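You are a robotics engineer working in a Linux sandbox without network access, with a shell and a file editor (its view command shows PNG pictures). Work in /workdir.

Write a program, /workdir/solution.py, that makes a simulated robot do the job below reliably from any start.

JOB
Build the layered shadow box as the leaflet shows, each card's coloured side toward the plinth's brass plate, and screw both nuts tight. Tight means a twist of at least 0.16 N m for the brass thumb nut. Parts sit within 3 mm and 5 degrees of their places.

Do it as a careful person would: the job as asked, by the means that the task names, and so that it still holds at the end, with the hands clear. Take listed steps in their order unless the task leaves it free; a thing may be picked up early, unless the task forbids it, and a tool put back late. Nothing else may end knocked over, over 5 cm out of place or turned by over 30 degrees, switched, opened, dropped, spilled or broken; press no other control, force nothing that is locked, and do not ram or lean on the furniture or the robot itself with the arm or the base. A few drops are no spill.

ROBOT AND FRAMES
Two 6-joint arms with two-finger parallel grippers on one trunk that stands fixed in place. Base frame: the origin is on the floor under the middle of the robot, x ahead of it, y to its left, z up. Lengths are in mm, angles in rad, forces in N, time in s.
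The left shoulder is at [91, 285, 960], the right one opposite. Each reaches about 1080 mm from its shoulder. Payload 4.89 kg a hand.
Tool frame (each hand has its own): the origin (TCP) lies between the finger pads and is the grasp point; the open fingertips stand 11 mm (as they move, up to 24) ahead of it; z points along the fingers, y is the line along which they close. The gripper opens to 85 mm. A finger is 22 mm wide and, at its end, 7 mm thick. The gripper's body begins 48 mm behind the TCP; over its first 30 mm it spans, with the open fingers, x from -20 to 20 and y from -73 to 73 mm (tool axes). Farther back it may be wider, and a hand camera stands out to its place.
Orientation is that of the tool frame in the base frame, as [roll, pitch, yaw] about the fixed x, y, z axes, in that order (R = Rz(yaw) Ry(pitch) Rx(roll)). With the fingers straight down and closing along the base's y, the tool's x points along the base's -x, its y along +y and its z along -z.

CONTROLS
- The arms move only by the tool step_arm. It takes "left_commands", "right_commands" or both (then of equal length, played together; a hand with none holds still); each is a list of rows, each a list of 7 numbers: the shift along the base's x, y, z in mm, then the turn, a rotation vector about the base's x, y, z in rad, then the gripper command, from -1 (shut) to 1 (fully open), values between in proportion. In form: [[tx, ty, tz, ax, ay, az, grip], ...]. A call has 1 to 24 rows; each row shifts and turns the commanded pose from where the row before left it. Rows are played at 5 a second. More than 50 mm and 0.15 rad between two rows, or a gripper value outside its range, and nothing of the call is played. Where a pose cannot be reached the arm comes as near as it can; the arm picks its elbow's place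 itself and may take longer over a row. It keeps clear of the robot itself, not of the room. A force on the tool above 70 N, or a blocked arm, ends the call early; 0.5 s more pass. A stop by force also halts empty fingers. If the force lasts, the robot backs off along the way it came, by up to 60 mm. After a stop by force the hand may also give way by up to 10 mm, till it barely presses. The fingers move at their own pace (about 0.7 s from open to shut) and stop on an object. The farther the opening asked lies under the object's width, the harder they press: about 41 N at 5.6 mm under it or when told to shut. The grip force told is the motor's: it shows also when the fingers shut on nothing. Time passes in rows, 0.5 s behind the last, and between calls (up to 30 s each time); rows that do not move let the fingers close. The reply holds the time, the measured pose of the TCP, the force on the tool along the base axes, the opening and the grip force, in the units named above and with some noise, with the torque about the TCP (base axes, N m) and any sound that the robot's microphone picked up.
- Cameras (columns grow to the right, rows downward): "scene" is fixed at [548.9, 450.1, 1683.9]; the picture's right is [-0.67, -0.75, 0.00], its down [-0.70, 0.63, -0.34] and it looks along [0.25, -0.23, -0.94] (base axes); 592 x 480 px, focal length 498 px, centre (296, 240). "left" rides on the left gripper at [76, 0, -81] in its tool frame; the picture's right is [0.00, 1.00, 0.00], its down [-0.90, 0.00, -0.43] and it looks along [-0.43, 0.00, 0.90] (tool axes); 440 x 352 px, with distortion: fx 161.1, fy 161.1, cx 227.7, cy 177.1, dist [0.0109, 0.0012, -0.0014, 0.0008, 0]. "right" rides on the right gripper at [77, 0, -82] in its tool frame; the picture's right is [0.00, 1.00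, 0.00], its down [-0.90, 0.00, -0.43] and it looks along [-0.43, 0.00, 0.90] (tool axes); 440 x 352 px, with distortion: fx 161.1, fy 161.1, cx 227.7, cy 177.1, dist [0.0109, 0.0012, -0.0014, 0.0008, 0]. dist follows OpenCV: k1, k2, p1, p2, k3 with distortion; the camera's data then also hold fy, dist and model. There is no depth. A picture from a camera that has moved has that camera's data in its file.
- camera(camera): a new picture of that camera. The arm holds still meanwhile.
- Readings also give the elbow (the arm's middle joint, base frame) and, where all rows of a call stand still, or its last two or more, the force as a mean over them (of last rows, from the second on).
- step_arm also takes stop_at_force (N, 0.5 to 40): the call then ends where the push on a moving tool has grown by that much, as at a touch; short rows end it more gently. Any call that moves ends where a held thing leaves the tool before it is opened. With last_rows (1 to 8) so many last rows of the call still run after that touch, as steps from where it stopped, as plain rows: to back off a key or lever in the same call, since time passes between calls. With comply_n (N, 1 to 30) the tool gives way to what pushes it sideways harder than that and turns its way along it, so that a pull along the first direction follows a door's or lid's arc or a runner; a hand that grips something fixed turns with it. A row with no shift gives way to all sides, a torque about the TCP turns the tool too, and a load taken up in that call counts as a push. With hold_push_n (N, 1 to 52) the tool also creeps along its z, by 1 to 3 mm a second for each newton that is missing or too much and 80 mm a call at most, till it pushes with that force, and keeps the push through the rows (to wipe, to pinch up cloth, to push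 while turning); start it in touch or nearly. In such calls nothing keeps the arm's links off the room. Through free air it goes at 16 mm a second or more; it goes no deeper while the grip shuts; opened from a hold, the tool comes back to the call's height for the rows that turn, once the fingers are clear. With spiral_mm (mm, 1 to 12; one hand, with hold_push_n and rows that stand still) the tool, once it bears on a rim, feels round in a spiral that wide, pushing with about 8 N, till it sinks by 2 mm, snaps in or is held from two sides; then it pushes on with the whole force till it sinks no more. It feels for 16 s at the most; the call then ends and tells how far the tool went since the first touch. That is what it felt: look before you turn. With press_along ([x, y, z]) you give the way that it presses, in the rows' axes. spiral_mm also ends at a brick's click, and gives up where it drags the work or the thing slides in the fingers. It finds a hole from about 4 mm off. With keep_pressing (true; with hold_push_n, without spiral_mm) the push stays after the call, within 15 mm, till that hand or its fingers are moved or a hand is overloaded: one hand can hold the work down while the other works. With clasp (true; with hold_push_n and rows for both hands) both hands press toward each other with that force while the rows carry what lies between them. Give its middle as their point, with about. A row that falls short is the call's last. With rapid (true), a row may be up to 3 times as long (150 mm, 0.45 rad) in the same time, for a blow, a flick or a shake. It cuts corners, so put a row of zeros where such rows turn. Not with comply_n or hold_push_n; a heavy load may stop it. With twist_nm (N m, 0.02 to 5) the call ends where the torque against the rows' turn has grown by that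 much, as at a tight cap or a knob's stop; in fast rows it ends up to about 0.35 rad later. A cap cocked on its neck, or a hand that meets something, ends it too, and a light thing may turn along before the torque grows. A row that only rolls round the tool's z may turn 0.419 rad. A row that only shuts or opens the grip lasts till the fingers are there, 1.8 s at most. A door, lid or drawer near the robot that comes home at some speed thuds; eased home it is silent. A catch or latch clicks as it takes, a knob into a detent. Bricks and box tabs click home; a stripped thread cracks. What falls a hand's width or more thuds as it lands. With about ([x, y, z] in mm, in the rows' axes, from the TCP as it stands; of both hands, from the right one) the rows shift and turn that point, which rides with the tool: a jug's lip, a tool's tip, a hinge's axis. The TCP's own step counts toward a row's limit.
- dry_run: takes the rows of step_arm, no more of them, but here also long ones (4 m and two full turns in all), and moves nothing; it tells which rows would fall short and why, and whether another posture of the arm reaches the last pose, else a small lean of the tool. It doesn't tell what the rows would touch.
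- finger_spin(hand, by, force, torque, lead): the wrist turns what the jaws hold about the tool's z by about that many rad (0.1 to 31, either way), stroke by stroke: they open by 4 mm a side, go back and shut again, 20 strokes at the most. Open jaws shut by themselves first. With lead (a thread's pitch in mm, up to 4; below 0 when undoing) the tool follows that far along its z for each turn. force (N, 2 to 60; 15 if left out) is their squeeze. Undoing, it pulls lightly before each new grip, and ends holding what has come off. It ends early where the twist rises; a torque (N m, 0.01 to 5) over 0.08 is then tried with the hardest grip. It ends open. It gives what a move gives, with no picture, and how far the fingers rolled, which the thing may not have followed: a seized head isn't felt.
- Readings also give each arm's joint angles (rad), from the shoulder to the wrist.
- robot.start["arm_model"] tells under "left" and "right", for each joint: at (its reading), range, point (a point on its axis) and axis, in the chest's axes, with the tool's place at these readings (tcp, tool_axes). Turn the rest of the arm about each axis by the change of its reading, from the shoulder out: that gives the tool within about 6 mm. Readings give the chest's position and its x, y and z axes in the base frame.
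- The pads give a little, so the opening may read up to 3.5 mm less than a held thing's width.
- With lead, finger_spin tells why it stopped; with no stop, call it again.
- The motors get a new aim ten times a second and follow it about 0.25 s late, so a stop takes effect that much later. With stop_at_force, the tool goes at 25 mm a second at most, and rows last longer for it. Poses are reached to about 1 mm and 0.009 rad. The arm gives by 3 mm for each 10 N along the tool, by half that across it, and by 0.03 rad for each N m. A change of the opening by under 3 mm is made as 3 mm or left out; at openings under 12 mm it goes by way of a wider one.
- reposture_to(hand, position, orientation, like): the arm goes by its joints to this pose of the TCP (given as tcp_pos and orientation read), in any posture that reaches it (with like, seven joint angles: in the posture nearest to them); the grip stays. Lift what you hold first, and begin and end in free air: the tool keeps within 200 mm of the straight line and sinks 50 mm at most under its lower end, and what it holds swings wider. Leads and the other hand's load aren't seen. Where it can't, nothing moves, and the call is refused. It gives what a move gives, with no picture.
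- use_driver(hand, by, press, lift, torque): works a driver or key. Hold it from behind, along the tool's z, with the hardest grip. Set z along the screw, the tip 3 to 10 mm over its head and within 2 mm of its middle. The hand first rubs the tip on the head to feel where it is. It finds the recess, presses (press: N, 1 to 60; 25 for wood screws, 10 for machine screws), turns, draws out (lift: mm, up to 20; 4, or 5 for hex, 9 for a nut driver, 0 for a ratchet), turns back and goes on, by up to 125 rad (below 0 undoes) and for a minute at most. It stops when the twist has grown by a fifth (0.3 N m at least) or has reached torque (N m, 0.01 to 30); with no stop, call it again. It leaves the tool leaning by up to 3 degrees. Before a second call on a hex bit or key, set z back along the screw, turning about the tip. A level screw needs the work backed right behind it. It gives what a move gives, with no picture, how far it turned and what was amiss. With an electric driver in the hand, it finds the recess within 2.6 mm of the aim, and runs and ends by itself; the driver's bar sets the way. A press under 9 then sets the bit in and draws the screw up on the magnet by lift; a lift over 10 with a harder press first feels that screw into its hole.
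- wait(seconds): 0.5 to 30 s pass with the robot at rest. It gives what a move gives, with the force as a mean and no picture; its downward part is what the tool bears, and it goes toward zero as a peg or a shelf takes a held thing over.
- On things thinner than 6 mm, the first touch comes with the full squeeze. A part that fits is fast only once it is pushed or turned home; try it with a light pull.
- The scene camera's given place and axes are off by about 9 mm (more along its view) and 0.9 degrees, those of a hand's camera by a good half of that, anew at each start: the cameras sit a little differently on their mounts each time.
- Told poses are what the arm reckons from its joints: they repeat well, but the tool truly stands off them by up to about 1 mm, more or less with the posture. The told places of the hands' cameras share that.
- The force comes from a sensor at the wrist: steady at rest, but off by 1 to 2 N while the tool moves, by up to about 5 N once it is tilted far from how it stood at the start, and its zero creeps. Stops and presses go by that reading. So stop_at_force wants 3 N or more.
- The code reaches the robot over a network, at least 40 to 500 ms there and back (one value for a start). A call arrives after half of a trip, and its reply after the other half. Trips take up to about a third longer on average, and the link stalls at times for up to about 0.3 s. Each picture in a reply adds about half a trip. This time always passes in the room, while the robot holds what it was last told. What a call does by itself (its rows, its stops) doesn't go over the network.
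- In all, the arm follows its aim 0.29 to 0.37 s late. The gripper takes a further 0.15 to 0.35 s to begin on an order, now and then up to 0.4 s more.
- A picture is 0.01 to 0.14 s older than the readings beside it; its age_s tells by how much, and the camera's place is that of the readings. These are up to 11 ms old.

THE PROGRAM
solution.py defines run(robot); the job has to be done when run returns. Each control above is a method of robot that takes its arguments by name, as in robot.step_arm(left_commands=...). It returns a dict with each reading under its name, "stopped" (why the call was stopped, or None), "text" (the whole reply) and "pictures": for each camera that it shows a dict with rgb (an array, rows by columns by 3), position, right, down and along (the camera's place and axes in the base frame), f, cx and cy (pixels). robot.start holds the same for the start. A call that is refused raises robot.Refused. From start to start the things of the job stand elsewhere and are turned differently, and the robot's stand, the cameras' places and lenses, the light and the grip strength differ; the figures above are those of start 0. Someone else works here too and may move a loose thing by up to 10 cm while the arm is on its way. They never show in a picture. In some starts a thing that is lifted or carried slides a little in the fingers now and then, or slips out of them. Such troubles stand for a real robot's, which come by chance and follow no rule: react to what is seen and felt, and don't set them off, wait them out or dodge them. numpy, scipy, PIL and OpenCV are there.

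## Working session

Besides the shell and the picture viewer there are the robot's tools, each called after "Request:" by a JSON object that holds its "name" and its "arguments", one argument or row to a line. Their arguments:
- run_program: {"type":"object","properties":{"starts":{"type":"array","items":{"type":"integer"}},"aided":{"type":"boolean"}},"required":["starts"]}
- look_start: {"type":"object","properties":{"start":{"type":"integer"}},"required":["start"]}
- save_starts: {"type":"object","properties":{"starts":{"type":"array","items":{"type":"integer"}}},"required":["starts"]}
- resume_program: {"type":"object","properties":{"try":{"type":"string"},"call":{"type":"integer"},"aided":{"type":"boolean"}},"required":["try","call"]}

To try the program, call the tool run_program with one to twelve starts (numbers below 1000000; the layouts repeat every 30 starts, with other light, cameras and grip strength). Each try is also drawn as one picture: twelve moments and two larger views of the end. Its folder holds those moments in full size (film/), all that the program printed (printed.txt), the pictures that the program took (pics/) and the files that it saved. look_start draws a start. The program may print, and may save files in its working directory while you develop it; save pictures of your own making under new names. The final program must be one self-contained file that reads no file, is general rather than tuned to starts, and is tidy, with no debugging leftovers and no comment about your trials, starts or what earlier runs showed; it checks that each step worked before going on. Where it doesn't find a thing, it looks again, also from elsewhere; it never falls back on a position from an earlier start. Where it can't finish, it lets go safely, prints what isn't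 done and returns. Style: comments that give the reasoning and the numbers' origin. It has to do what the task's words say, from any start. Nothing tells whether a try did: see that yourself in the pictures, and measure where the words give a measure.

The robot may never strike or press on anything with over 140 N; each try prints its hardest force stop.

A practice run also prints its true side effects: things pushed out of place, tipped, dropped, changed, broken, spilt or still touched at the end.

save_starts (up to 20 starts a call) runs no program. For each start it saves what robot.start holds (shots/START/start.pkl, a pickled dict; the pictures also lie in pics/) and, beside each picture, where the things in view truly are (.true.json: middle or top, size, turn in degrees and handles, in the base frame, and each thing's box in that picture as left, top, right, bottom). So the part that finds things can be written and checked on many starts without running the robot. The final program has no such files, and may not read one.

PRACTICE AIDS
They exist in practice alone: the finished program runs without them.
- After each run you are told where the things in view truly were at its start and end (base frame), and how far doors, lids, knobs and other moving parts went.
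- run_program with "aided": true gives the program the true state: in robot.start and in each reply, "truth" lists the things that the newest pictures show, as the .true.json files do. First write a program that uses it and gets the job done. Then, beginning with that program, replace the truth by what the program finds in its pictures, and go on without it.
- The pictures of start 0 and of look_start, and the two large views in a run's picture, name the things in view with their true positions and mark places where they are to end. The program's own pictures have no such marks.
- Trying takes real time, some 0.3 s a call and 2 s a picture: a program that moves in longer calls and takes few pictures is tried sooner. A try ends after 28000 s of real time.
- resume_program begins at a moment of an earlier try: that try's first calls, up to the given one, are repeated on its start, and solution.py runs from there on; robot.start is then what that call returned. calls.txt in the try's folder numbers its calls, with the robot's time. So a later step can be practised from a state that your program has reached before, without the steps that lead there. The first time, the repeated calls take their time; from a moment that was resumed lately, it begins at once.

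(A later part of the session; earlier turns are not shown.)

```bash
cd /workdir && cat src/a_base.py
```

```text
"""Build the layered shadow box and screw its two thumb nuts tight.

The left arm does the work, because the right one cannot reach the plinth. The right hand
serves as a second camera that sees a carried card from the front.

Lengths are in mm and angles in degrees. A pose is a 4x4 matrix in the base frame.
"""
import collections
import contextlib
import itertools
import operator

import cv2
import numpy as np
from scipy.optimize import linear_sum_assignment
from scipy.sparse.csgraph import dijkstra
from scipy.spatial.transform import Rotation


class Trouble(Exception):
    """A step did not go as planned and may be tried again."""


class Slipped(Trouble):
    """The carried part has left the fingers."""


class NoWay(Trouble):
    """The arm cannot get there without touching something."""


class GiveUp(Exception):
    """The job cannot be finished."""


# ------------------------------------------------------------------------------- geometry

X, Y, Z = np.eye(3)
DOWN = np.diag([-1.0, 1.0, -1.0, 1.0])     # fingers straight down, camera toward the robot
norm = np.linalg.norm
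inv = np.linalg.inv
first = operator.itemgetter(0)             # options are tuples that begin with their merit


def shift(x, y=None, z=None):
    """Pure translation, from three numbers or one vector; arrays give arrays of poses."""
    way = np.asarray(x, float) if y is None else np.stack(np.broadcast_arrays(x, y, z), -1)
    poses = np.tile(np.eye(4), (*way.shape[:-1], 1, 1))
    poses[..., :3, 3] = way
    return poses


def turn(axis, angle=1.0):
    """Pure rotation by the rotation vector axis * angle; arrays give arrays of poses."""
    spin = np.asarray(angle, float)[..., None] * axis
    poses = shift(0 * spin)
    poses[..., :3, :3] = Rotation.from_rotvec(spin, degrees=True).as_matrix()
    return poses


def unit(v):
    return v / np.maximum(norm(v, axis=-1, keepdims=True), 1e-9)


def carry(pose, points):
    """Points given in the pose's frame, in the base frame."""
    return np.asarray(points, float) @ pose[:3, :3].T + pose[:3, 3]


def frame(origin, z, x_hint):
    """The pose with this z axis whose x axis is nearest to x_hint."""
    pose = shift(origin)
    pose[:3, 2] = unit(np.asarray(z, float))
    pose[:3, 1] = unit(np.cross(pose[:3, 2], x_hint))
    pose[:3, 0] = np.cross(pose[:3, 1], pose[:3, 2])
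    return pose


def between(a, b):
    """Translation and rotation vector, in base axes, that lead from pose a to pose b."""
    spin = Rotation.from_matrix(b[:3, :3] @ a[:3, :3].T).as_rotvec(degrees=True)
    return b[:3, 3] - a[:3, 3], spin


def sweep(a, b, step=12.0):
    """Poses along the straight way from a to b; a degree moves the wrist by about 3 mm."""
    way, spin = between(a, b)
    share = np.linspace(0, 1, int((norm(way) + 3 * norm(spin)) / step) + 2)[:, None]
    poses = np.tile(a, (len(share), 1, 1))
    poses[:, :3, 3] += share * way
    poses[:, :3, :3] = Rotation.from_rotvec(share * spin, degrees=True).as_matrix() @ a[:3, :3]
    return poses


def tilt_of(pose):
    return np.degrees(np.arccos(np.clip(pose[2, 2], -1, 1)))


def yaw_of(pose):
    return np.degrees(np.arctan2(pose[1, 0], pose[0, 0]))


class Boxes:
    """Oriented boxes: frames (..., k, 4, 4) at their middles and half sizes (k, 3)."""

    def __init__(self, frames, half):
        self.frames, self.half = frames, half

    @staticmethod
    def of(*extents):
        """From (x0, x1, y0, y1, z0, z1) tuples."""
        ends = np.array(extents, float).reshape(-1, 3, 2)
        return Boxes(shift(ends.mean(2)), np.ptp(ends, axis=2) / 2)

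    @staticmethod
    def join(sets):
        sets = sets or [Boxes.of()]
        return Boxes(np.concatenate([s.frames for s in sets], axis=-3),
                     np.concatenate([s.half for s in sets]))

    def at(self, poses):
        return Boxes(poses[..., None, :, :] @ self.frames, self.half)

    def gap(self, others, cap=30.0):
        """Clearance to the fixed boxes `others`, for each of this set's poses, at most cap."""
        frames = self.frames.reshape(-1, len(self.half), 4, 4)
        local = np.einsum("mij,nkj->nkmi", inv(others.frames)[:, :3], frames[..., 3])
        rough = norm(np.maximum(abs(local) - others.half, 0), axis=-1)
        n, k, m = np.nonzero(rough - norm(self.half, axis=1)[:, None] < cap)
        # Separating-axis test on the pairs that are near: 3 + 3 face normals, 9 edge pairs.
        rel = inv(others.frames)[m] @ frames[n, k]
        r, t, a, b = rel[:, :3, :3], rel[:, :3, 3], others.half[m], self.half[k]
        q = abs(r)
        i, j = [1, 2, 0], [2, 0, 1]
        edges = (abs(t[:, j, None] * r[:, i] - t[:, i, None] * r[:, j])
                 - a[:, i, None] * q[:, j] - a[:, j, None] * q[:, i]
                 - b[:, None, i] * q[:, :, j] - b[:, None, j] * q[:, :, i])
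        edges = np.where(q < 0.999, edges / np.sqrt(np.maximum(1 - q * q, 1e-6)), -np.inf)
        apart = np.hstack([abs(t) - a - np.einsum("pij,pj->pi", q, b),
                           abs(np.einsum("pij,pi->pj", r, t)) - b - np.einsum("pij,pi->pj", q, a),
                           edges.reshape(-1, 9)]).max(1)
        least = np.full(len(frames), cap)
        np.minimum.at(least, n, apart)
        return least

    def distance(self, points):
        """From each point to the nearest box; below zero inside it."""
        least = np.full(len(points), np.inf)
        for back, half in zip(inv(self.frames), self.half):
            least = np.minimum(least, (abs(carry(back, points)) - half).max(1))
        return least

    def hit(self, eye, rays):
        """At which multiple of each ray from the eye it first enters a box."""
        least = np.full(len(rays), np.inf)
        for back, half in zip(inv(self.frames), self.half):
            start, ray = carry(back, eye), rays @ back[:3, :3].T + 1e-9
            near, far = (-half - start) / ray, (half - start) / ray
            enter, leave = np.minimum(near, far).max(1), np.maximum(near, far).min(1)
            least = np.where((0 < enter) & (enter < np.minimum(leave, least)), enter, least)
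        return least


# ------------------------------------------------------------------------------- the parts
# Sizes were measured in calibrated pictures. Each part's origin is the middle of its foot.

PLINTH_TOP = 20.0           # the brass plate is on the plinth's -y face
ROD_X, ROD_TOP = 70.0, 141.0
WALL_X, WALL_HEIGHT = 67.0, 101.0       # a wall's middle; its grooves face its own +x
CARD_HEIGHT = 100.0         # a card's coloured side is its -y face
GROOVE_PITCH = 14.0
ROOF_THICKNESS, CREST_TOP = 8.0, 38.0
NUT_COLLAR, NUT_HEAD, NUT_HEIGHT = 5.0, 10.0, 15.0      # the head's underside, middle and top
BOARD_THICKNESS = 9.0
ROOM_WALL = 350.0           # from the middle of the board's place on the table

# The leaflet's order, from the back of the box to the front.
LAYERS = ("yellow card", "pink card", "purple card", "blue card", "green card", "black card",
          "clear pane")

SOLIDS = {
    "plinth": Boxes.of((-88, 88, -62, 62, 0, PLINTH_TOP),
                       (-73, -67, -3, 3, PLINTH_TOP, ROD_TOP), (67, 73, -3, 3, PLINTH_TOP, ROD_TOP)),
    "wall": Boxes.of((-10, 10, -56, 56, 0, WALL_HEIGHT)),
    "card": Boxes.of((-62, 62, -1.5, 1.5, 0, CARD_HEIGHT)),
    "roof": Boxes.of(*((-88, 88, y0, y1, 0, ROOF_THICKNESS) for y0, y1 in ((-9, 9), (-62, -48), (48, 62))),
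                     (-88, -50, -62, 62, 0, ROOF_THICKNESS), (50, 88, -62, 62, 0, ROOF_THICKNESS),
                     (-26, 26, -6, 6, ROOF_THICKNESS, CREST_TOP)),
    "nut": Boxes.of((-12, 12, -12, 12, 0, NUT_HEIGHT)),
    "holder": Boxes.of((-44, 44, -10, -2, 0, 14), (-44, 44, 2, 10, 0, 14)),
    "pin": Boxes.of((-3, 3, -3, 3, 0, 21)),
    # The board's origin is the middle of its top, with x pointing away from the robot.
    "board": Boxes.of((-180, 180, -255, 255, -BOARD_THICKNESS, 0)),
    # The table's origin lies under the board's; the room's wall runs along its left edge.
    "table": Boxes.of((-200, 400, -280, 340, -40, 0), (-900, 600, ROOM_WALL, 450, -700, 1200)),
    # The leaflet's origin is the middle of its lower edge; x runs up its leaning face.
    "leaflet": Boxes.of((0, 305, -210, 210, -10, 0)),
}
GRIP_WIDTH = {"wall": 20.0, "card": 3.0, "roof": 12.0, "nut": 24.0}


class Thing:
    def __init__(self, name, kind, pose):
        self.name, self.kind, self.pose = name, kind, pose

    @property
    def boxes(self):
        return SOLIDS[self.kind].at(self.pose)

    @property
    def place(self):
        return self.pose[:3, 3]

    @property
    def middle(self):
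        """The middle of its main box, in its own frame."""
        return SOLIDS[self.kind].frames[0, :3, 3]


# ------------------------------------------------------------------------------- the arms


def fingertip(opening):
    """How far the fingertips stand ahead of the TCP: they swing on links 57 mm long."""
    return 24.2 - 57 + np.sqrt(57 ** 2 - (opening / 2 - 5) ** 2)


def gripper_boxes(opening):
    """Pads, fingers, knuckles, palm, camera and flange in the tool's frame."""
    tip, inner = fingertip(opening), opening / 2
    knuckle = 63 + opening / 8.5
    sides = [(-x, x, s * inner, s * (inner + y), back, front) for s in (-1, 1)
             for x, y, back, front in ((11, 7.5, tip - 38, tip), (14, 32, tip - 62, tip - 30),
                                       (20, 16 + (knuckle - inner) / 2, -55, tip - 62))]
    return Boxes.of(*sides, (-20, 20, -inner, inner, -55, -48),
                    (-20, 20, -knuckle, knuckle, -84, -55),
                    (-38, 38, -44, 44, -150, -78), (38, 108, -24, 24, -120, -70),
                    (-42, 42, -42, 42, -285, -150))


class Posture:
    """Closed-form inverse kinematics of one arm for an array of tool poses.

    The lengths are read off robot.start["arm_model"]: the base axis stands at (60, +-420),
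    the shoulder at z 960, the links are 425 and 392 long, the wrist's centre lies 242 behind
    the TCP and 134 inward of the arm's plane, and the wrist's two offsets are 100 and 127.
    """

    def __init__(self, side, poses):
        self.shoulder = np.array([60.0, 420.0 * side, 960.0])
        z = poses[:, :3, 2]
        self.centre = poses[:, :3, 3] - 242 * z
        out = self.centre - self.shoulder
        heading = (np.arctan2(out[:, 1], out[:, 0])
                   + side * np.arcsin(134 / np.maximum(norm(out[:, :2], axis=1), 135)))
        self.normal = np.stack([-np.sin(heading), np.cos(heading), 0 * heading], 1)
        self.link = unit(np.cross(z, self.normal))
        self.wrist = self.centre - 100 * self.link + 127 * side * self.normal
        self.stretch = norm(self.wrist - self.shoulder, axis=1)
        self.roll = np.degrees(np.arccos(np.clip(-(poses[:, :3, 0] * self.link).sum(1), -1, 1)))
        self.skew = np.degrees(np.arcsin(np.clip(abs((z * self.normal).sum(1)), 0, 1)))
        self.side = side

    def spare(self, room_wall):
        """The least reserve, in mm or degrees, to any of the arm's limits."""
        return np.min([814 - self.stretch,              # 817 is a straight elbow
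                       self.stretch - 200,
                       168 - self.roll,                 # the last joint turns +-175
                       65 - self.skew,                  # at 90 the wrist is singular
                       room_wall - 88 - self.wrist[:, 1]], axis=0)  # its housing is 75 thick

    def boxes(self):
        """The wrist's housings and the forearm."""
        along = unit(self.wrist - self.shoulder)
        bend = np.arccos(np.clip((self.stretch ** 2 + 392 ** 2 - 425 ** 2)
                                 / (2 * 392 * self.stretch), -1, 1))[:, None]
        forearm = np.cos(bend) * along - np.sin(bend) * np.cross(along, self.normal)
        frames = np.tile(np.eye(4), (len(along), 3, 1, 1))
        for k, (middle, x) in enumerate(((self.centre - 50 * self.link, self.link),
                                         (self.wrist - 64 * self.side * self.normal, self.link),
                                         (self.wrist - 196 * forearm, forearm))):
            frames[:, k, :3] = np.stack([x, self.normal, np.cross(x, self.normal), middle], 2)
        return Boxes(frames, np.array([[90.0, 45, 45], [45, 110, 45], [230, 45, 45]]))


class Arm:
    """One arm: its readings, what it carries, and moves that keep clear of the known things."""

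    def __init__(self, world, hand):
        self.world, self.hand = world, hand
        self.side = 1 if hand == "left" else -1
        self.asked = 85.0           # the opening asked for
        self.load = None            # the carried Thing
        self.hold = None            # its pose in the tool's frame

    # -- state

    def reading(self, name):
        return self.world.readings[f"{self.hand}_{name}"]

    @property
    def pose(self):
        pose = shift(self.reading("tcp_pos"))
        pose[:3, :3] = Rotation.from_euler("xyz", self.reading("orientation")).as_matrix()
        return pose

    @property
    def opening(self):
        return self.reading("opening")

    def boxes(self, poses=None, opening=None):
        poses = self.pose[None] if poses is None else poses
        opening = self.opening if opening is None else opening
        return Boxes.join([gripper_boxes(opening).at(poses), Posture(self.side, poses).boxes()])

    def spare(self, poses):
        return Posture(self.side, poses).spare(self.world.room_wall)

    # -- planning

    def route(self, goal, margin=10.0):
        """Poses to pass on the way to the goal, or None: the shortest way through a small
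        graph of poses above both ends, whose edges are checked only when a way uses them."""
        start = self.pose
        fixed = self.world.obstacles(self, self.load)

        def free(poses):
            moving = [self.boxes(poses, max(self.opening, self.asked))]
            if self.load:
                moving.append(SOLIDS[self.load.kind].at(poses @ self.hold))
            return np.stack([Boxes.join(moving).gap(fixed), self.spare(poses)], 1)

        nodes = [start, goal]
        for end in (start, goal):
            home = unit((Posture(self.side, end[None]).shoulder - end[:3, 3]) * (1, 1, 0))
            nodes += [shift(up * Z + back * home) @ end
                      for up in (0, 25, 60, 100, 150) for back in (0, 20, 50, 120) if up + back]
            nodes += [shift(-back * end[:3, 2]) @ end for back in (30, 80)]
        for x, y, z in itertools.product((560, 700), (150, 320), (1020, 1100)):
            place = shift(x, y if self.side > 0 else y - 400, z)
            nodes += [place @ turn(Z, yaw) @ DOWN for yaw in (-120, -50, 50, 120)]
        nodes = np.array(nodes)
        room = free(nodes)
        # An end that is already close to something must not rule out every way.
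        need = np.minimum((margin, 0.0), room[:2].min(0) - (1.0, 2.0))
        nodes = nodes[(room >= need).all(1)]
        cosine = (np.einsum("aij,bij->ab", nodes[:, :3, :3], nodes[:, :3, :3]) - 1) / 2
        cost = (40 + norm(nodes[:, None, :3, 3] - nodes[None, :, :3, 3], axis=2)
                + 4 * np.degrees(np.arccos(np.clip(cosine, -1, 1))))
        checked = set()
        while True:
            length, before = dijkstra(cost, indices=0, return_predecessors=True)
            if np.isinf(length[1]):
                return None
            way = [1]
            while way[0]:
                way.insert(0, before[way[0]])
            for a, b in zip(way, way[1:]):
                if (a, b) not in checked:
                    if (free(sweep(nodes[a], nodes[b])) < need).any():
                        cost[a, b] = cost[b, a] = np.inf
                        break
                    checked.add((a, b))
            else:
                return list(nodes[way[1:]])

    # -- moving

    def rows(self, way=np.zeros(3), spin=np.zeros(3), step=36.0, swing=7.5):
        """Equal rows for a straight move, each of at most step mm and swing degrees."""
        count = int(np.ceil(max(norm(way) / step, norm(spin) / swing, 1e-6)))
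        row = [*(np.asarray(way) / count), *np.radians(spin / count), self.asked / 42.5 - 1]
        return [[float(v) for v in row]] * count

    def take(self, reply):
        """Note a reply's readings, and whether the load is still between the fingers."""
        self.world.readings = reply
        if self.load:
            self.load.pose = self.pose @ self.hold
            if self.opening < GRIP_WIDTH[self.load.kind] / 3 or "left the tool" in str(reply["stopped"]):
                name, self.load = self.load.name, None
                raise Slipped(f"the {name} slipped out of the fingers")
        return reply["stopped"]

    def play(self, rows, **options):
        """Play rows; returns why they were stopped, if they were."""
        for k in range(0, len(rows), 24):
            commands = {f"{self.hand}_commands": rows[k:k + 24]}
            stopped = self.take(self.world.robot.step_arm(**commands, **options))
            if stopped:
                return stopped
        return None

    def follow(self, poses, step=36.0):
        """Go through the poses, pausing at each so that the lagging arm cuts no corner."""
        rows = []
        for a, b in zip([self.pose] + poses, poses):
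            rows += self.rows(*between(a, b), step) + self.rows()
        stopped = self.play(rows)
        if stopped:
            raise Trouble(f"the {self.hand} arm was {stopped}")

    def travel(self, goal, opening=None):
        if opening is not None:
            self.asked = opening
        way = self.route(goal) or self.route(goal, margin=4.0)
        if way is None:
            raise NoWay(f"no free way for the {self.hand} arm")
        self.follow(way)

    def settle(self, goal, point=np.zeros(3)):
        """Go straight to the goal and take out what is left of the error at this tool point."""
        self.follow([goal], step=15.0)
        for _ in range(3):
            error = carry(goal, point) - carry(self.pose, point)
            spin = between(self.pose, goal)[1]
            if norm(spin) > 0.45:
                self.follow([goal])
            elif norm(error) > 0.35:
                self.follow([shift(error) @ self.pose])
            else:
                break

    def feel(self, way, force, speed=25.0):
        """Move straight until the push grows by force; returns whether it touched."""
        return bool(self.play(self.rows(way, step=speed / 5) + self.rows(), stop_at_force=force))

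    def grip(self, opening):
        self.asked = opening
        self.play(self.rows())

    def release(self, opening):
        self.load = None
        self.grip(opening)
```

```bash
cd /workdir && cat src/b_vision.py
```

```text
# ------------------------------------------------------------------------------- how things look

# Colours as they show when lit from above, as shares of the cream board's colour.
PAINTS = {
    "board": (1.0, 1.0, 1.0), "table": (0.72, 0.57, 0.44), "holder": (0.77, 0.63, 0.51),
    "wall": (0.95, 0.86, 0.72), "walnut": (0.50, 0.40, 0.35), "brass": (0.79, 0.63, 0.29),
    "steel": (0.80, 0.81, 0.87), "paper": (1.05, 1.07, 1.13), "card's back": (0.78, 0.75, 0.75),
    "yellow card": (1.12, 0.99, 0.68), "pink card": (0.97, 0.62, 0.76),
    "purple card": (0.54, 0.41, 0.72), "blue card": (0.34, 0.52, 0.87),
    "green card": (0.27, 0.50, 0.37), "black card": (0.36, 0.36, 0.37),
    "clear pane": (0.88, 0.94, 0.98), "sun": (1.15, 0.62, 0.28),
}


def likeness(colours, paints, shade, leeway=0.25):
    """From 0 to 1, how well colours pass for these paints under about this much light."""
    lit = np.maximum((colours * paints).sum(-1) / (paints * paints).sum(-1), 0.01)
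    hue = norm(colours - lit[..., None] * paints, axis=-1) / (0.015 + 0.03 * colours.mean(-1))
    return 1 / (1 + hue ** 4 / 4 + (np.log(lit / shade) / leeway) ** 4 / 16)


class Outline:
    """Points along a thing's edges, each with the two faces that meet there.

    point and tangent are (n, 3). normal and span are (n, 2, 3): for each face, the way out of
    it and the way across it. paint is (n, 2, 3): the thing's colour, and that of its +y side.
    """

    def __init__(self, *arrays):
        self.arrays = arrays
        self.point, self.tangent, self.normal, self.span, self.paint = arrays

    def __getitem__(self, index):
        return Outline(*(array[index] for array in self.arrays))

    def __add__(self, other):
        return Outline(*map(np.concatenate, zip(self.arrays, other.arrays)))

    def top(self):
        return self[self.point[:, 2] == self.point[:, 2].max()]


def prism(corners, bottom, top, paint, rim, step=5.0, hole=False):
    """Outline of an upright prism on corners given anticlockwise; its ends are rim wide."""
    corners = np.c_[corners, np.zeros(len(corners))][::-1 if hole else 1]
    sides = np.roll(corners, -1, 0) - corners
    outward = np.cross(unit(sides), Z)
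    rows = []

    def line(start, way, normals, spans):
        count = max(1, round(norm(way) / step))
        rows.extend((start + (k + 0.5) / count * way, unit(way), normals, spans, [PAINTS[paint]] * 2)
                    for k in range(count))

    for k, (corner, side, out) in enumerate(zip(corners, sides, outward)):
        for level, up in ((top, Z), (bottom, -Z)):
            line(corner + level * Z, side, (up, out), (-rim * out, (bottom - top) * up))
        if np.cross(sides[k - 1], side)[2] > 0:
            line(corner + bottom * Z, (top - bottom) * Z, (outward[k - 1], out), (-sides[k - 1], side))
    return Outline(*map(np.array, zip(*rows)))


def oblong(x0, x1, y0, y1):
    return [(x0, y0), (x1, y0), (x1, y1), (x0, y1)]


def circle(radius, x=0.0, count=8):
    angles = np.arange(count) * 2 * np.pi / count
    return np.c_[x + radius * np.cos(angles), radius * np.sin(angles)]


def wall_outline():
    """Of the grooves, only their flared mouths in the top are seen from all sides."""
    teeth = [(x, y + aside) for y in GROOVE_PITCH * np.arange(-3, 4)
             for x, aside in ((10, -4.4), (4, -4.4), (4, 4.4), (10, 4.4))]
    back = [(10, 52), (4, 52), (4, 56), (-10, 56), (-10, -56), (4, -56), (4, -52), (10, -52)]
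    comb = prism(back + teeth, 0, WALL_HEIGHT, "wall", 14)
    block = prism(back, 0, WALL_HEIGHT, "wall", 14, 7)
    bore = prism(circle(3.5, -3), 0, WALL_HEIGHT, "wall", 7, hole=True)
    return block[block.point[:, 2] < WALL_HEIGHT] + comb.top() + bore.top()


# The lower edge of each card's window, from left to right as seen from its coloured side.
SKYLINES = {
    "pink card": [(-52, 57), (-25, 73), (-9, 57), (1, 62), (21, 50), (38, 59), (52, 53)],
    "purple card": [(-52, 51), (-28, 51), (22, 37), (52, 47)],
    "blue card": [(-52, 29), (11, 29), (17, 63), (27, 29), (52, 29)],
    "green card": [(-52, 29), (-43, 29), (-34, 70), (-22, 24), (52, 19)],
    "black card": [(-52, 15), (52, 15)],
}


def card_outline(name):
    """The rim and the front are coloured; the bars around a window are 10 mm wide."""
    card = prism(oblong(-62, 62, 0, CARD_HEIGHT), -1.5, 1.5, name, 10)
    if name in SKYLINES:
        card += prism(SKYLINES[name] + [(52, 88.5), (-52, 88.5)], -1.5, 1.5, name, 10, 8, hole=True)
    if name == "yellow card":       # only its painted sun tells top from bottom
        sun = prism(circle(11, 30, 12) + (0, 71), 0, 1.5, "sun", 11).top()
        sun.normal[:, 1], sun.span[:, 1] = sun.normal[:, 0], sun.span[:, 0]
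        card += sun
    if name != "clear pane":
        card.paint[:, 1] = PAINTS["card's back"]
    upright = turn(X, 90)[:3, :3].round()
    return Outline(*(array @ upright.T for array in card.arrays[:4]), card.paint)


OUTLINES = {
    "board": prism(oblong(-180, 180, -255, 255), -99, 0, "board", 50, 12).top(),
    "table": prism(oblong(-200, 400, -280, 340), -99, 0, "table", 20, 15).top(),
    "leaflet": prism(oblong(0, 297, -210, 210), -99, 0, "paper", 8, 15).top(),
    "holder": prism(oblong(-44, 44, -10, 10), 0, 14, "holder", 8, 8).top(),
    "pin": prism(circle(2.5, 0, 4), 0, 20, "holder", 2, 10),
    "plinth": (prism(oblong(-88, 88, -62, 62), 0, PLINTH_TOP, "walnut", 50)
               + prism(circle(2.5, -ROD_X, 4), PLINTH_TOP, ROD_TOP, "steel", 2, 20)
               + prism(circle(2.5, ROD_X, 4), PLINTH_TOP, ROD_TOP, "steel", 2, 20)),
    "wall": wall_outline(),
    "roof": (prism(oblong(-88, 88, -62, 62), 0, ROOF_THICKNESS, "walnut", 14)
             + prism(oblong(-50, 50, 9, 48), 0, ROOF_THICKNESS, "walnut", 14, hole=True)
             + prism(oblong(-50, 50, -48, -9), 0, ROOF_THICKNESS, "walnut", 14, hole=True)),
    "nut": prism(circle(12), NUT_COLLAR, NUT_HEIGHT, "brass", 9),
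    **{name: card_outline(name) for name in LAYERS},
}


# ------------------------------------------------------------------------------- pictures


class Camera:
    """What all pictures of one camera share: how it truly sits, and its colour cast."""

    def __init__(self):
        self.pose = np.eye(4)       # in the frame of the camera as it is told
        self.white = np.array([0.68, 0.65, 0.58])       # the board's colour in its pictures


# Points on edges in a picture: the index of the pose, the place in the camera's frame, how many
# pixels a step along each camera axis moves the point inward across its edge, how many pixels
# wide the face inside is, and that face's paint and share of light.
Edges = collections.namedtuple("Edges", "pose seen pull width paint shade")


class View:
    """One picture, freed of lens distortion, with the boxes of what the arms put in its way."""

    def __init__(self, picture, camera, blinds):
        self.camera, self.blinds = camera, blinds
        self.known = self.depth = None      # the last boxes asked about, and depths found for them
        self.told = frame(picture["position"], picture["along"], picture["right"])
        self.focal, self.middle = picture["f"], np.array([picture["cx"], picture["cy"]])
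        self.size = np.array(picture["rgb"].shape[1::-1])
        lens, ideal = (np.array([[self.focal, 0, picture["cx"]], [0, fy, picture["cy"]], [0, 0, 1]])
                       for fy in (picture["fy"], self.focal))
        maps = cv2.initUndistortRectifyMap(lens, np.array(picture["dist"], float), None, ideal,
                                           tuple(self.size), cv2.CV_32FC1)
        # Blur spreads light, so edges stay in place only once the picture's gamma is undone.
        light = (picture["rgb"].astype(np.float32) / 255) ** 2.2
        self.light = cv2.remap(light, *maps, cv2.INTER_CUBIC).clip(0, 1)
        self.smooth = cv2.GaussianBlur(self.light ** (1 / 2.2), (0, 0), 0.6)

    @property
    def pose(self):
        return self.told @ self.camera.pose

    def project(self, seen):
        """Pixels of points given in the camera's frame."""
        return self.middle + self.focal * seen[..., :2] / np.maximum(seen[..., 2:], 1.0)

    def rays(self, pixels):
        """The ways, in the base frame and 1 mm deep, in which these pixels look."""
        return np.c_[(pixels - self.middle) / self.focal, np.ones(len(pixels))] @ self.pose[:3, :3].T

    def colours(self, pixels):
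        pixels = np.clip(np.rint(pixels).astype(int), 0, self.size - 1)
        return self.smooth[pixels[..., 1], pixels[..., 0]] / self.camera.white

    def shows(self, seen, blinds):
        """Which of these points are in the picture and behind none of the boxes."""
        pixels = self.project(seen)
        inside = (seen[:, 2] > 25) & ((pixels > 15) & (pixels < self.size - 15)).all(1)
        if blinds is not self.known:
            self.known, self.depth = blinds, np.zeros(self.size.prod())
        cells = (np.rint(pixels[inside] / 1.5) @ (1, self.size[0])).astype(int)
        new = np.unique(cells[self.depth[cells] == 0])
        rays = self.rays(1.5 * np.c_[new % self.size[0], new // self.size[0]])
        boxes = Boxes.join([self.blinds, blinds])
        boxes.half += 1.0
        self.depth[new] = boxes.hit(self.pose[:3, 3], rays)
        inside[inside] = self.depth[cells] > seen[inside, 2] - 7
        return inside

    def edges(self, outline, poses, blinds):
        """The outline's points that make clear edges in this picture, for an array of poses."""
        rel = inv(self.pose) @ poses
        sight = outline.point - inv(rel)[:, None, :3, 3]
        facing = np.einsum("nki,hni->hnk", outline.normal, sight) < 0
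        pose, point = np.nonzero(facing.any(2))
        sight, facing, spin = sight[pose, point], facing[pose, point], rel[pose, :3, :3]
        plane = np.cross(sight, outline.tangent[point])
        seen, pull = (np.einsum("pij,pj->pi", spin, v) for v in (sight, plane))
        scale = self.focal / np.maximum(seen[:, 2:] * norm(pull[:, :2], axis=1, keepdims=True), 1e-6)
        wide = np.einsum("pki,pi->pk", outline.span[point], plane * scale)
        # An edge must not point at the camera, and a crease is blurred into the next edge
        # unless both its faces are some pixels wide.
        good = norm(plane, axis=1) > 0.25 * norm(sight, axis=1)
        good &= ~facing.all(1) | (abs(wide).min(1) > 3.5)
        good[good] = self.shows(seen[good], blinds)
        pose, point, seen, pull, wide, facing = (a[good] for a in (pose, point, seen, pull * scale, wide, facing))
        # The colour is judged on the wider face; past a narrow one lies the hidden one's opposite.
        face = np.arange(len(pose)), np.argmax(np.minimum(abs(wide), 4) + 0.1 * facing, axis=1)
        normal = outline.normal[point][face] * np.where(facing[face], 1, -1)[:, None]
        # The light comes from above: an upright face gets 0.62 of what a level one gets.
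        shade = 0.62 + 0.38 * (normal * poses[pose, 2, :3]).sum(1).clip(0, 1)
        # Colour is blurred more than brightness, so a face under 4 pixels wide looks greyer.
        wide, paint = wide[face][:, None], outline.paint[point, (normal[:, 1] > 0.5).astype(int)]
        paint += (paint.mean(1, keepdims=True) - paint) * np.clip(0.5 - abs(wide) / 8, 0, 0.35)
        return Edges(pose, seen, pull * np.sign(wide), abs(wide[:, 0]), paint, shade)

    def beside(self, edges, reach):
        """The colours up to reach pixels inside, and that far outside, each edge."""
        pixels, inward = self.project(edges.seen), unit(edges.pull[:, :2])
        return (self.colours(pixels + np.minimum(edges.width / 2, reach)[:, None] * inward),
                self.colours(pixels - reach * inward))

    def offsets(self, edges, reach):
        """How many pixels inward of each point the picture's edge lies, and from 0 to 1 how
        clear that edge is. Of the edges within reach, one with the right colour inside wins."""
        steps = np.arange(-reach - 1, reach + 1.1, 0.5)
        inward = unit(edges.pull[:, None, :2])
        line = self.project(edges.seen)[:, None] + steps[:, None] * inward
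        profile = sum(cv2.remap(self.light, (line + k * inward[..., ::-1] * (1, -1)).astype(np.float32),
                                None, cv2.INTER_CUBIC) for k in (-1, 0, 1)) / 3
        slope = norm(profile[:, 2:] - profile[:, :-2], axis=2)
        before, here, after = slope[:, :-2], slope[:, 1:-1], slope[:, 2:]
        places = steps[2:-2] + 0.25 * (before - after) / np.minimum(before + after - 2 * here, -1e-9)
        contrast = np.where((here >= before) & (here >= after), here, 0.0)
        contrast /= np.sqrt(profile[:, 2:-2].mean(2).clip(0.01))    # grain makes about 0.03
        inside = self.colours(line[:, 2:-2] + np.minimum(edges.width / 2, 2)[:, None, None] * inward)
        match = 0.2 + 0.8 * likeness(inside, edges.paint[:, None], edges.shade[:, None])
        best = np.argmax(np.sqrt(contrast) * match * np.exp(-0.5 * (steps[2:-2] / reach) ** 2), axis=1)
        best = np.arange(len(best)), best
        return places[best].clip(-reach - 1, reach + 1), match[best] * (contrast[best] / 0.15 - 0.2).clip(0, 1)


# ------------------------------------------------------------------------------- matching


def evidence(views, outline, poses, blinds, reach=2.0):
    """For each pose, the sum of what speaks for it, and the number of points in sight.

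    A point counts 1 if the colour inside it is right and differs from that outside it.
    """
    total, count = np.zeros((2, len(poses)))
    for view in views:
        edges = view.edges(outline, poses, blinds)
        inside, outside = view.beside(edges, reach)
        match = likeness(inside, edges.paint, edges.shade)
        edge = np.clip(norm(inside - outside, axis=1) / 0.15, 0, 1)
        total += np.bincount(edges.pose, 0.15 * match + 0.1 * edge + 0.75 * match * edge, len(poses))
        count += np.bincount(edges.pose, minlength=len(poses))
    return total, count


def merit_of(views, outline, poses, blinds, reach=2.0):
    """Evidence beyond what chance gives, so that more points in sight are no gain as such."""
    total, count = evidence(views, outline, poses, blinds, reach)
    return total - 0.25 * count


def nudge(twist):
    """Poses for shifts along, and turns about, a frame's own axes."""
    return shift(twist[..., :3]) @ turn(twist[..., 3:])


def climb(rate, poses, slack, middle, dice, effort=300):
    """Improve each pose by random steps about this middle, first as large as the slack and
    then ever smaller, while rate(poses, reach) looks ever more closely. Best first."""
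    for size in (1.0, 0.8, 0.6, 0.45, 0.3, 0.2, 0.15, 0.1):
        twists = size * dice.normal(size=(len(poses), max(24, effort // len(poses)), 6)) * slack
        twists *= dice.random(twists.shape) < 0.6
        twists[:, 0] = 0
        steps = nudge(twists.reshape(-1, 6)).reshape(len(poses), -1, 4, 4)
        tries = poses[:, None] @ shift(middle) @ steps @ shift(-middle)
        merit = rate(tries.reshape(-1, 4, 4), 2 + 0.3 * size * max(slack[:3])).reshape(len(poses), -1)
        poses = tries[np.arange(len(poses)), merit.argmax(1)]
    return poses[np.argsort(-merit.max(1))]


def lever(points, pull):
    """How far small shifts and turns of a frame move points in it across their edges."""
    return np.hstack([pull, np.radians(np.cross(points, pull))])


def fit(views, things, loose, scenery, reaches=(3, 2, 1.5, 1.5)):
    """Move cameras and things until the things' edges lie on the pictures' edges.

    loose maps each tuple of cameras or things that may move as one to its slack: how far it is
    likely to be off along and about the first one's axes. scenery is all that may be in the
    way. Each round of weighted least squares looks for edges within its reach, in pixels.
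    Returns from 0 to 1 how well the edges agree in the end.
    """
    slack = np.concatenate([np.array(amounts, float) for amounts in loose.values()])
    begun = {member: member.pose for group in loose for member in group}
    state = np.zeros(len(slack))
    for reach in reaches:
        parts = []
        for view, thing in itertools.product(views, things):
            blinds = Boxes.join([other.boxes for other in scenery if other is not thing])
            edges = view.edges(OUTLINES[thing.name], thing.pose[None], blinds)
            seen, pull = edges.seen, edges.pull
            rows = np.zeros((len(seen), len(loose), 6))
            for k, group in enumerate(loose):
                if view.camera in group:
                    rows[:, k] = -lever(seen, pull)
                elif thing in group:
                    back = inv(group[0].pose) @ view.pose
                    rows[:, k] = lever(carry(back, seen), pull @ back[:3, :3].T)
            if len(seen):
                parts.append((rows.reshape(len(seen), -1) * slack, *view.offsets(edges, reach)))
        if not parts:
            return 0.0
        matrix, offsets, clearness = map(np.concatenate, zip(*parts))
        step = np.zeros(len(state))
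        for _ in range(6):
            miss = (offsets - matrix @ step) / (0.25 * reach)
            weight = clearness / (1 + miss ** 2)
            normal = matrix.T @ (weight[:, None] * matrix) + np.eye(len(state))
            step = np.linalg.solve(normal, matrix.T @ (weight * offsets) - state)
        state += step
        for member, pose in begun.items():
            member.pose = pose
        for group, twist in zip(loose, (state * slack).reshape(-1, 6)):
            move = begun[group[0]] @ nudge(twist) @ inv(begun[group[0]])
            for member in group:
                member.pose = move @ member.pose
    return weight.mean()


# ------------------------------------------------------------------------------- brass


def brass_shares(view):
    """For each pixel, from 0 to 1, how much of it shows brass.

    Green exceeds blue by 0.37 of their sum in brass and by 0.13 in the table. At a patch's
    blurred rim, the green that the background does not explain is compared with that inside.
    """
    def near(values, where, reach):
        total, count = (cv2.GaussianBlur(np.float32(a), (0, 0), reach) for a in (values * where, where))
        return (total + 1e-6) / (count + 1e-6)

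    _, green, blue = np.moveaxis(view.smooth / view.camera.white, 2, 0)
    core = np.uint8(green - blue > 0.24 * (green + blue) + 0.015)
    core = cv2.morphologyEx(core, cv2.MORPH_OPEN, np.ones((3, 3)))      # dark seams look yellow too
    rim = cv2.dilate(core, np.ones((5, 5))) > 0
    green, blue = green ** 2.2, blue ** 2.2
    excess = green - blue * np.clip(near(green, ~rim, 3) / near(blue, ~rim, 3), 0.8, 2)
    return rim * np.clip(excess / near(excess, core, 1.5), 0, 1)


class Brass:
    """The pixels around a place, to be compared with how a nut would fill them.

    Shiny brass shows no steady edges, but it is yellower than the board and the table, and
    the nut's hole is dark. Pixels that have something yellow behind them do not count.
    """

    def __init__(self, views, place, blinds, yellow):
        grid = np.array(list(itertools.product(np.arange(-25, 25.1, 1.25), repeat=2)))
        grid = grid[norm(grid, axis=1) <= 25]
        parts = []
        for view in views:
            eye, seen = view.pose[:3, 3], carry(inv(view.pose), place)
            scale = view.focal / max(seen[2], 25.0)
            pixels = view.project(seen) + scale * grid
            rays = unit(view.rays(pixels))
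            depth = Boxes.join([view.blinds, blinds]).hit(eye, rays)
            good = ((pixels > 8) & (pixels < view.size - 8)).all(1) & (seen[2] > 25)
            good &= (depth > norm(seen) - 20) & (yellow.hit(eye, rays) > depth + 5)
            brass, green = (cv2.remap(np.float32(image), np.float32(pixels[None]), None, cv2.INTER_LINEAR)[0]
                            for image in (brass_shares(view), view.smooth[..., 1]))
            brass = np.clip(5 * (brass - 0.5), -1, 1)
            usual = np.median(green[good & (brass > 0)]) if (good & (brass > 0)).any() else 0.01
            dark = np.clip((0.75 - green / usual) / 0.3, 0, 1)
            weight = np.full(len(grid), min(1.25 * scale, 1.0) ** 2)
            parts.append(np.c_[np.tile(eye - place, (len(grid), 1)), rays, depth, brass, dark, weight][good])
        self.place, table = place, np.vstack(parts).astype(np.float32)
        self.eyes, self.rays = table[:, :3], table[:, 3:6]
        self.depth, self.brass, self.dark, self.weight = table[:, 6:].T

    def fill(self, poses):
        """For each pose, which pixels show the nut, and which of them its hole."""
        axis, foot = (a.astype(np.float32) for a in (poses[:, :3, 2], poses[:, :3, 3] - self.place))
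        level = axis @ self.eyes.T - (axis * foot).sum(1, keepdims=True)
        rise = axis @ self.rays.T + 1e-6
        # The squared distance of a ray's point from the nut's axis is a t^2 + 2 b t + c.
        a = np.maximum(1 - rise ** 2, 1e-6)
        b = (self.eyes * self.rays).sum(1) - foot @ self.rays.T - level * rise
        c = (self.eyes ** 2).sum(1) - 2 * foot @ self.eyes.T + (foot ** 2).sum(1, keepdims=True) - level ** 2
        ends = [(height - level) / rise for height in (0, NUT_COLLAR, NUT_HEIGHT)]
        filled = False
        for radius, low, high in ((6, *ends[:2]), (12, *ends[1:])):
            root = np.sqrt(np.maximum(b * b - a * (c - radius ** 2), 0))
            enter = np.maximum((-b - root) / a, np.minimum(low, high))
            filled |= (enter < np.minimum((root - b) / a, np.maximum(low, high))) & (enter < self.depth + 1)
        near = np.minimum(ends[0], ends[2])
        return filled, filled & ((a * near + 2 * b) * near + c < 3 ** 2)

    def rate(self, poses, _=None):
        filled, hole = self.fill(poses)
        return filled @ (self.weight * self.brass) + hole @ (self.weight * (4 * self.dark - 1 - self.brass))

    def support(self, pose):
        """The share, of all pixels that are brass or should be, of those that are both."""
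        filled, brass = self.fill(pose[None])[0][0], self.brass > 0
        return self.weight[filled & brass].sum() / max(self.weight[filled | brass].sum(), 40)


class Ground:
    """The heights around a place, millimetre by millimetre, for resting a nut on them."""

    SKIN = np.vstack([np.c_[circle(radius, count=20), np.full(20, height)] for radius, height in (
        (6, 0), (9, NUT_COLLAR), (12, NUT_COLLAR), (12, NUT_HEAD), (12, NUT_HEIGHT), (7, NUT_HEIGHT))])

    def __init__(self, place, blinds):
        above = place + np.c_[np.indices((81, 81)).reshape(2, -1).T - 40, np.full(81 * 81, 200)]
        self.place = place
        height = 200 - blinds.hit(above, 0 * above - Z).clip(0, 500).reshape(81, 81)
        self.height = cv2.erode(height, np.ones((3, 3)))        # edges are known to a millimetre only

    def lift(self, poses):
        """How far the nut has to rise from each pose to just touch the ground."""
        points = self.SKIN @ poses[:, :3, :3].transpose(0, 2, 1) + (poses[:, None, :3, 3] - self.place)
        index = np.clip(np.rint(points[..., :2]).astype(int) + 40, 0, 80)
        return (self.height[index[..., 0], index[..., 1]] - points[..., 2]).max(1)

    def rest(self, poses):
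        return shift(0, 0, self.lift(poses)) @ poses

    def wobble(self, poses):
        """From 0 to 1, how readily the nut would sink by tipping about its centre of mass."""
        tips = shift(9.2 * Z) @ turn(np.array([X, Y, -X, -Y]), 5) @ shift(-9.2 * Z)
        sink = self.lift(poses) - np.min([self.lift(poses @ tip) for tip in tips], axis=0)
        return np.clip(sink / 0.3 - 0.3, 0, 1)
```

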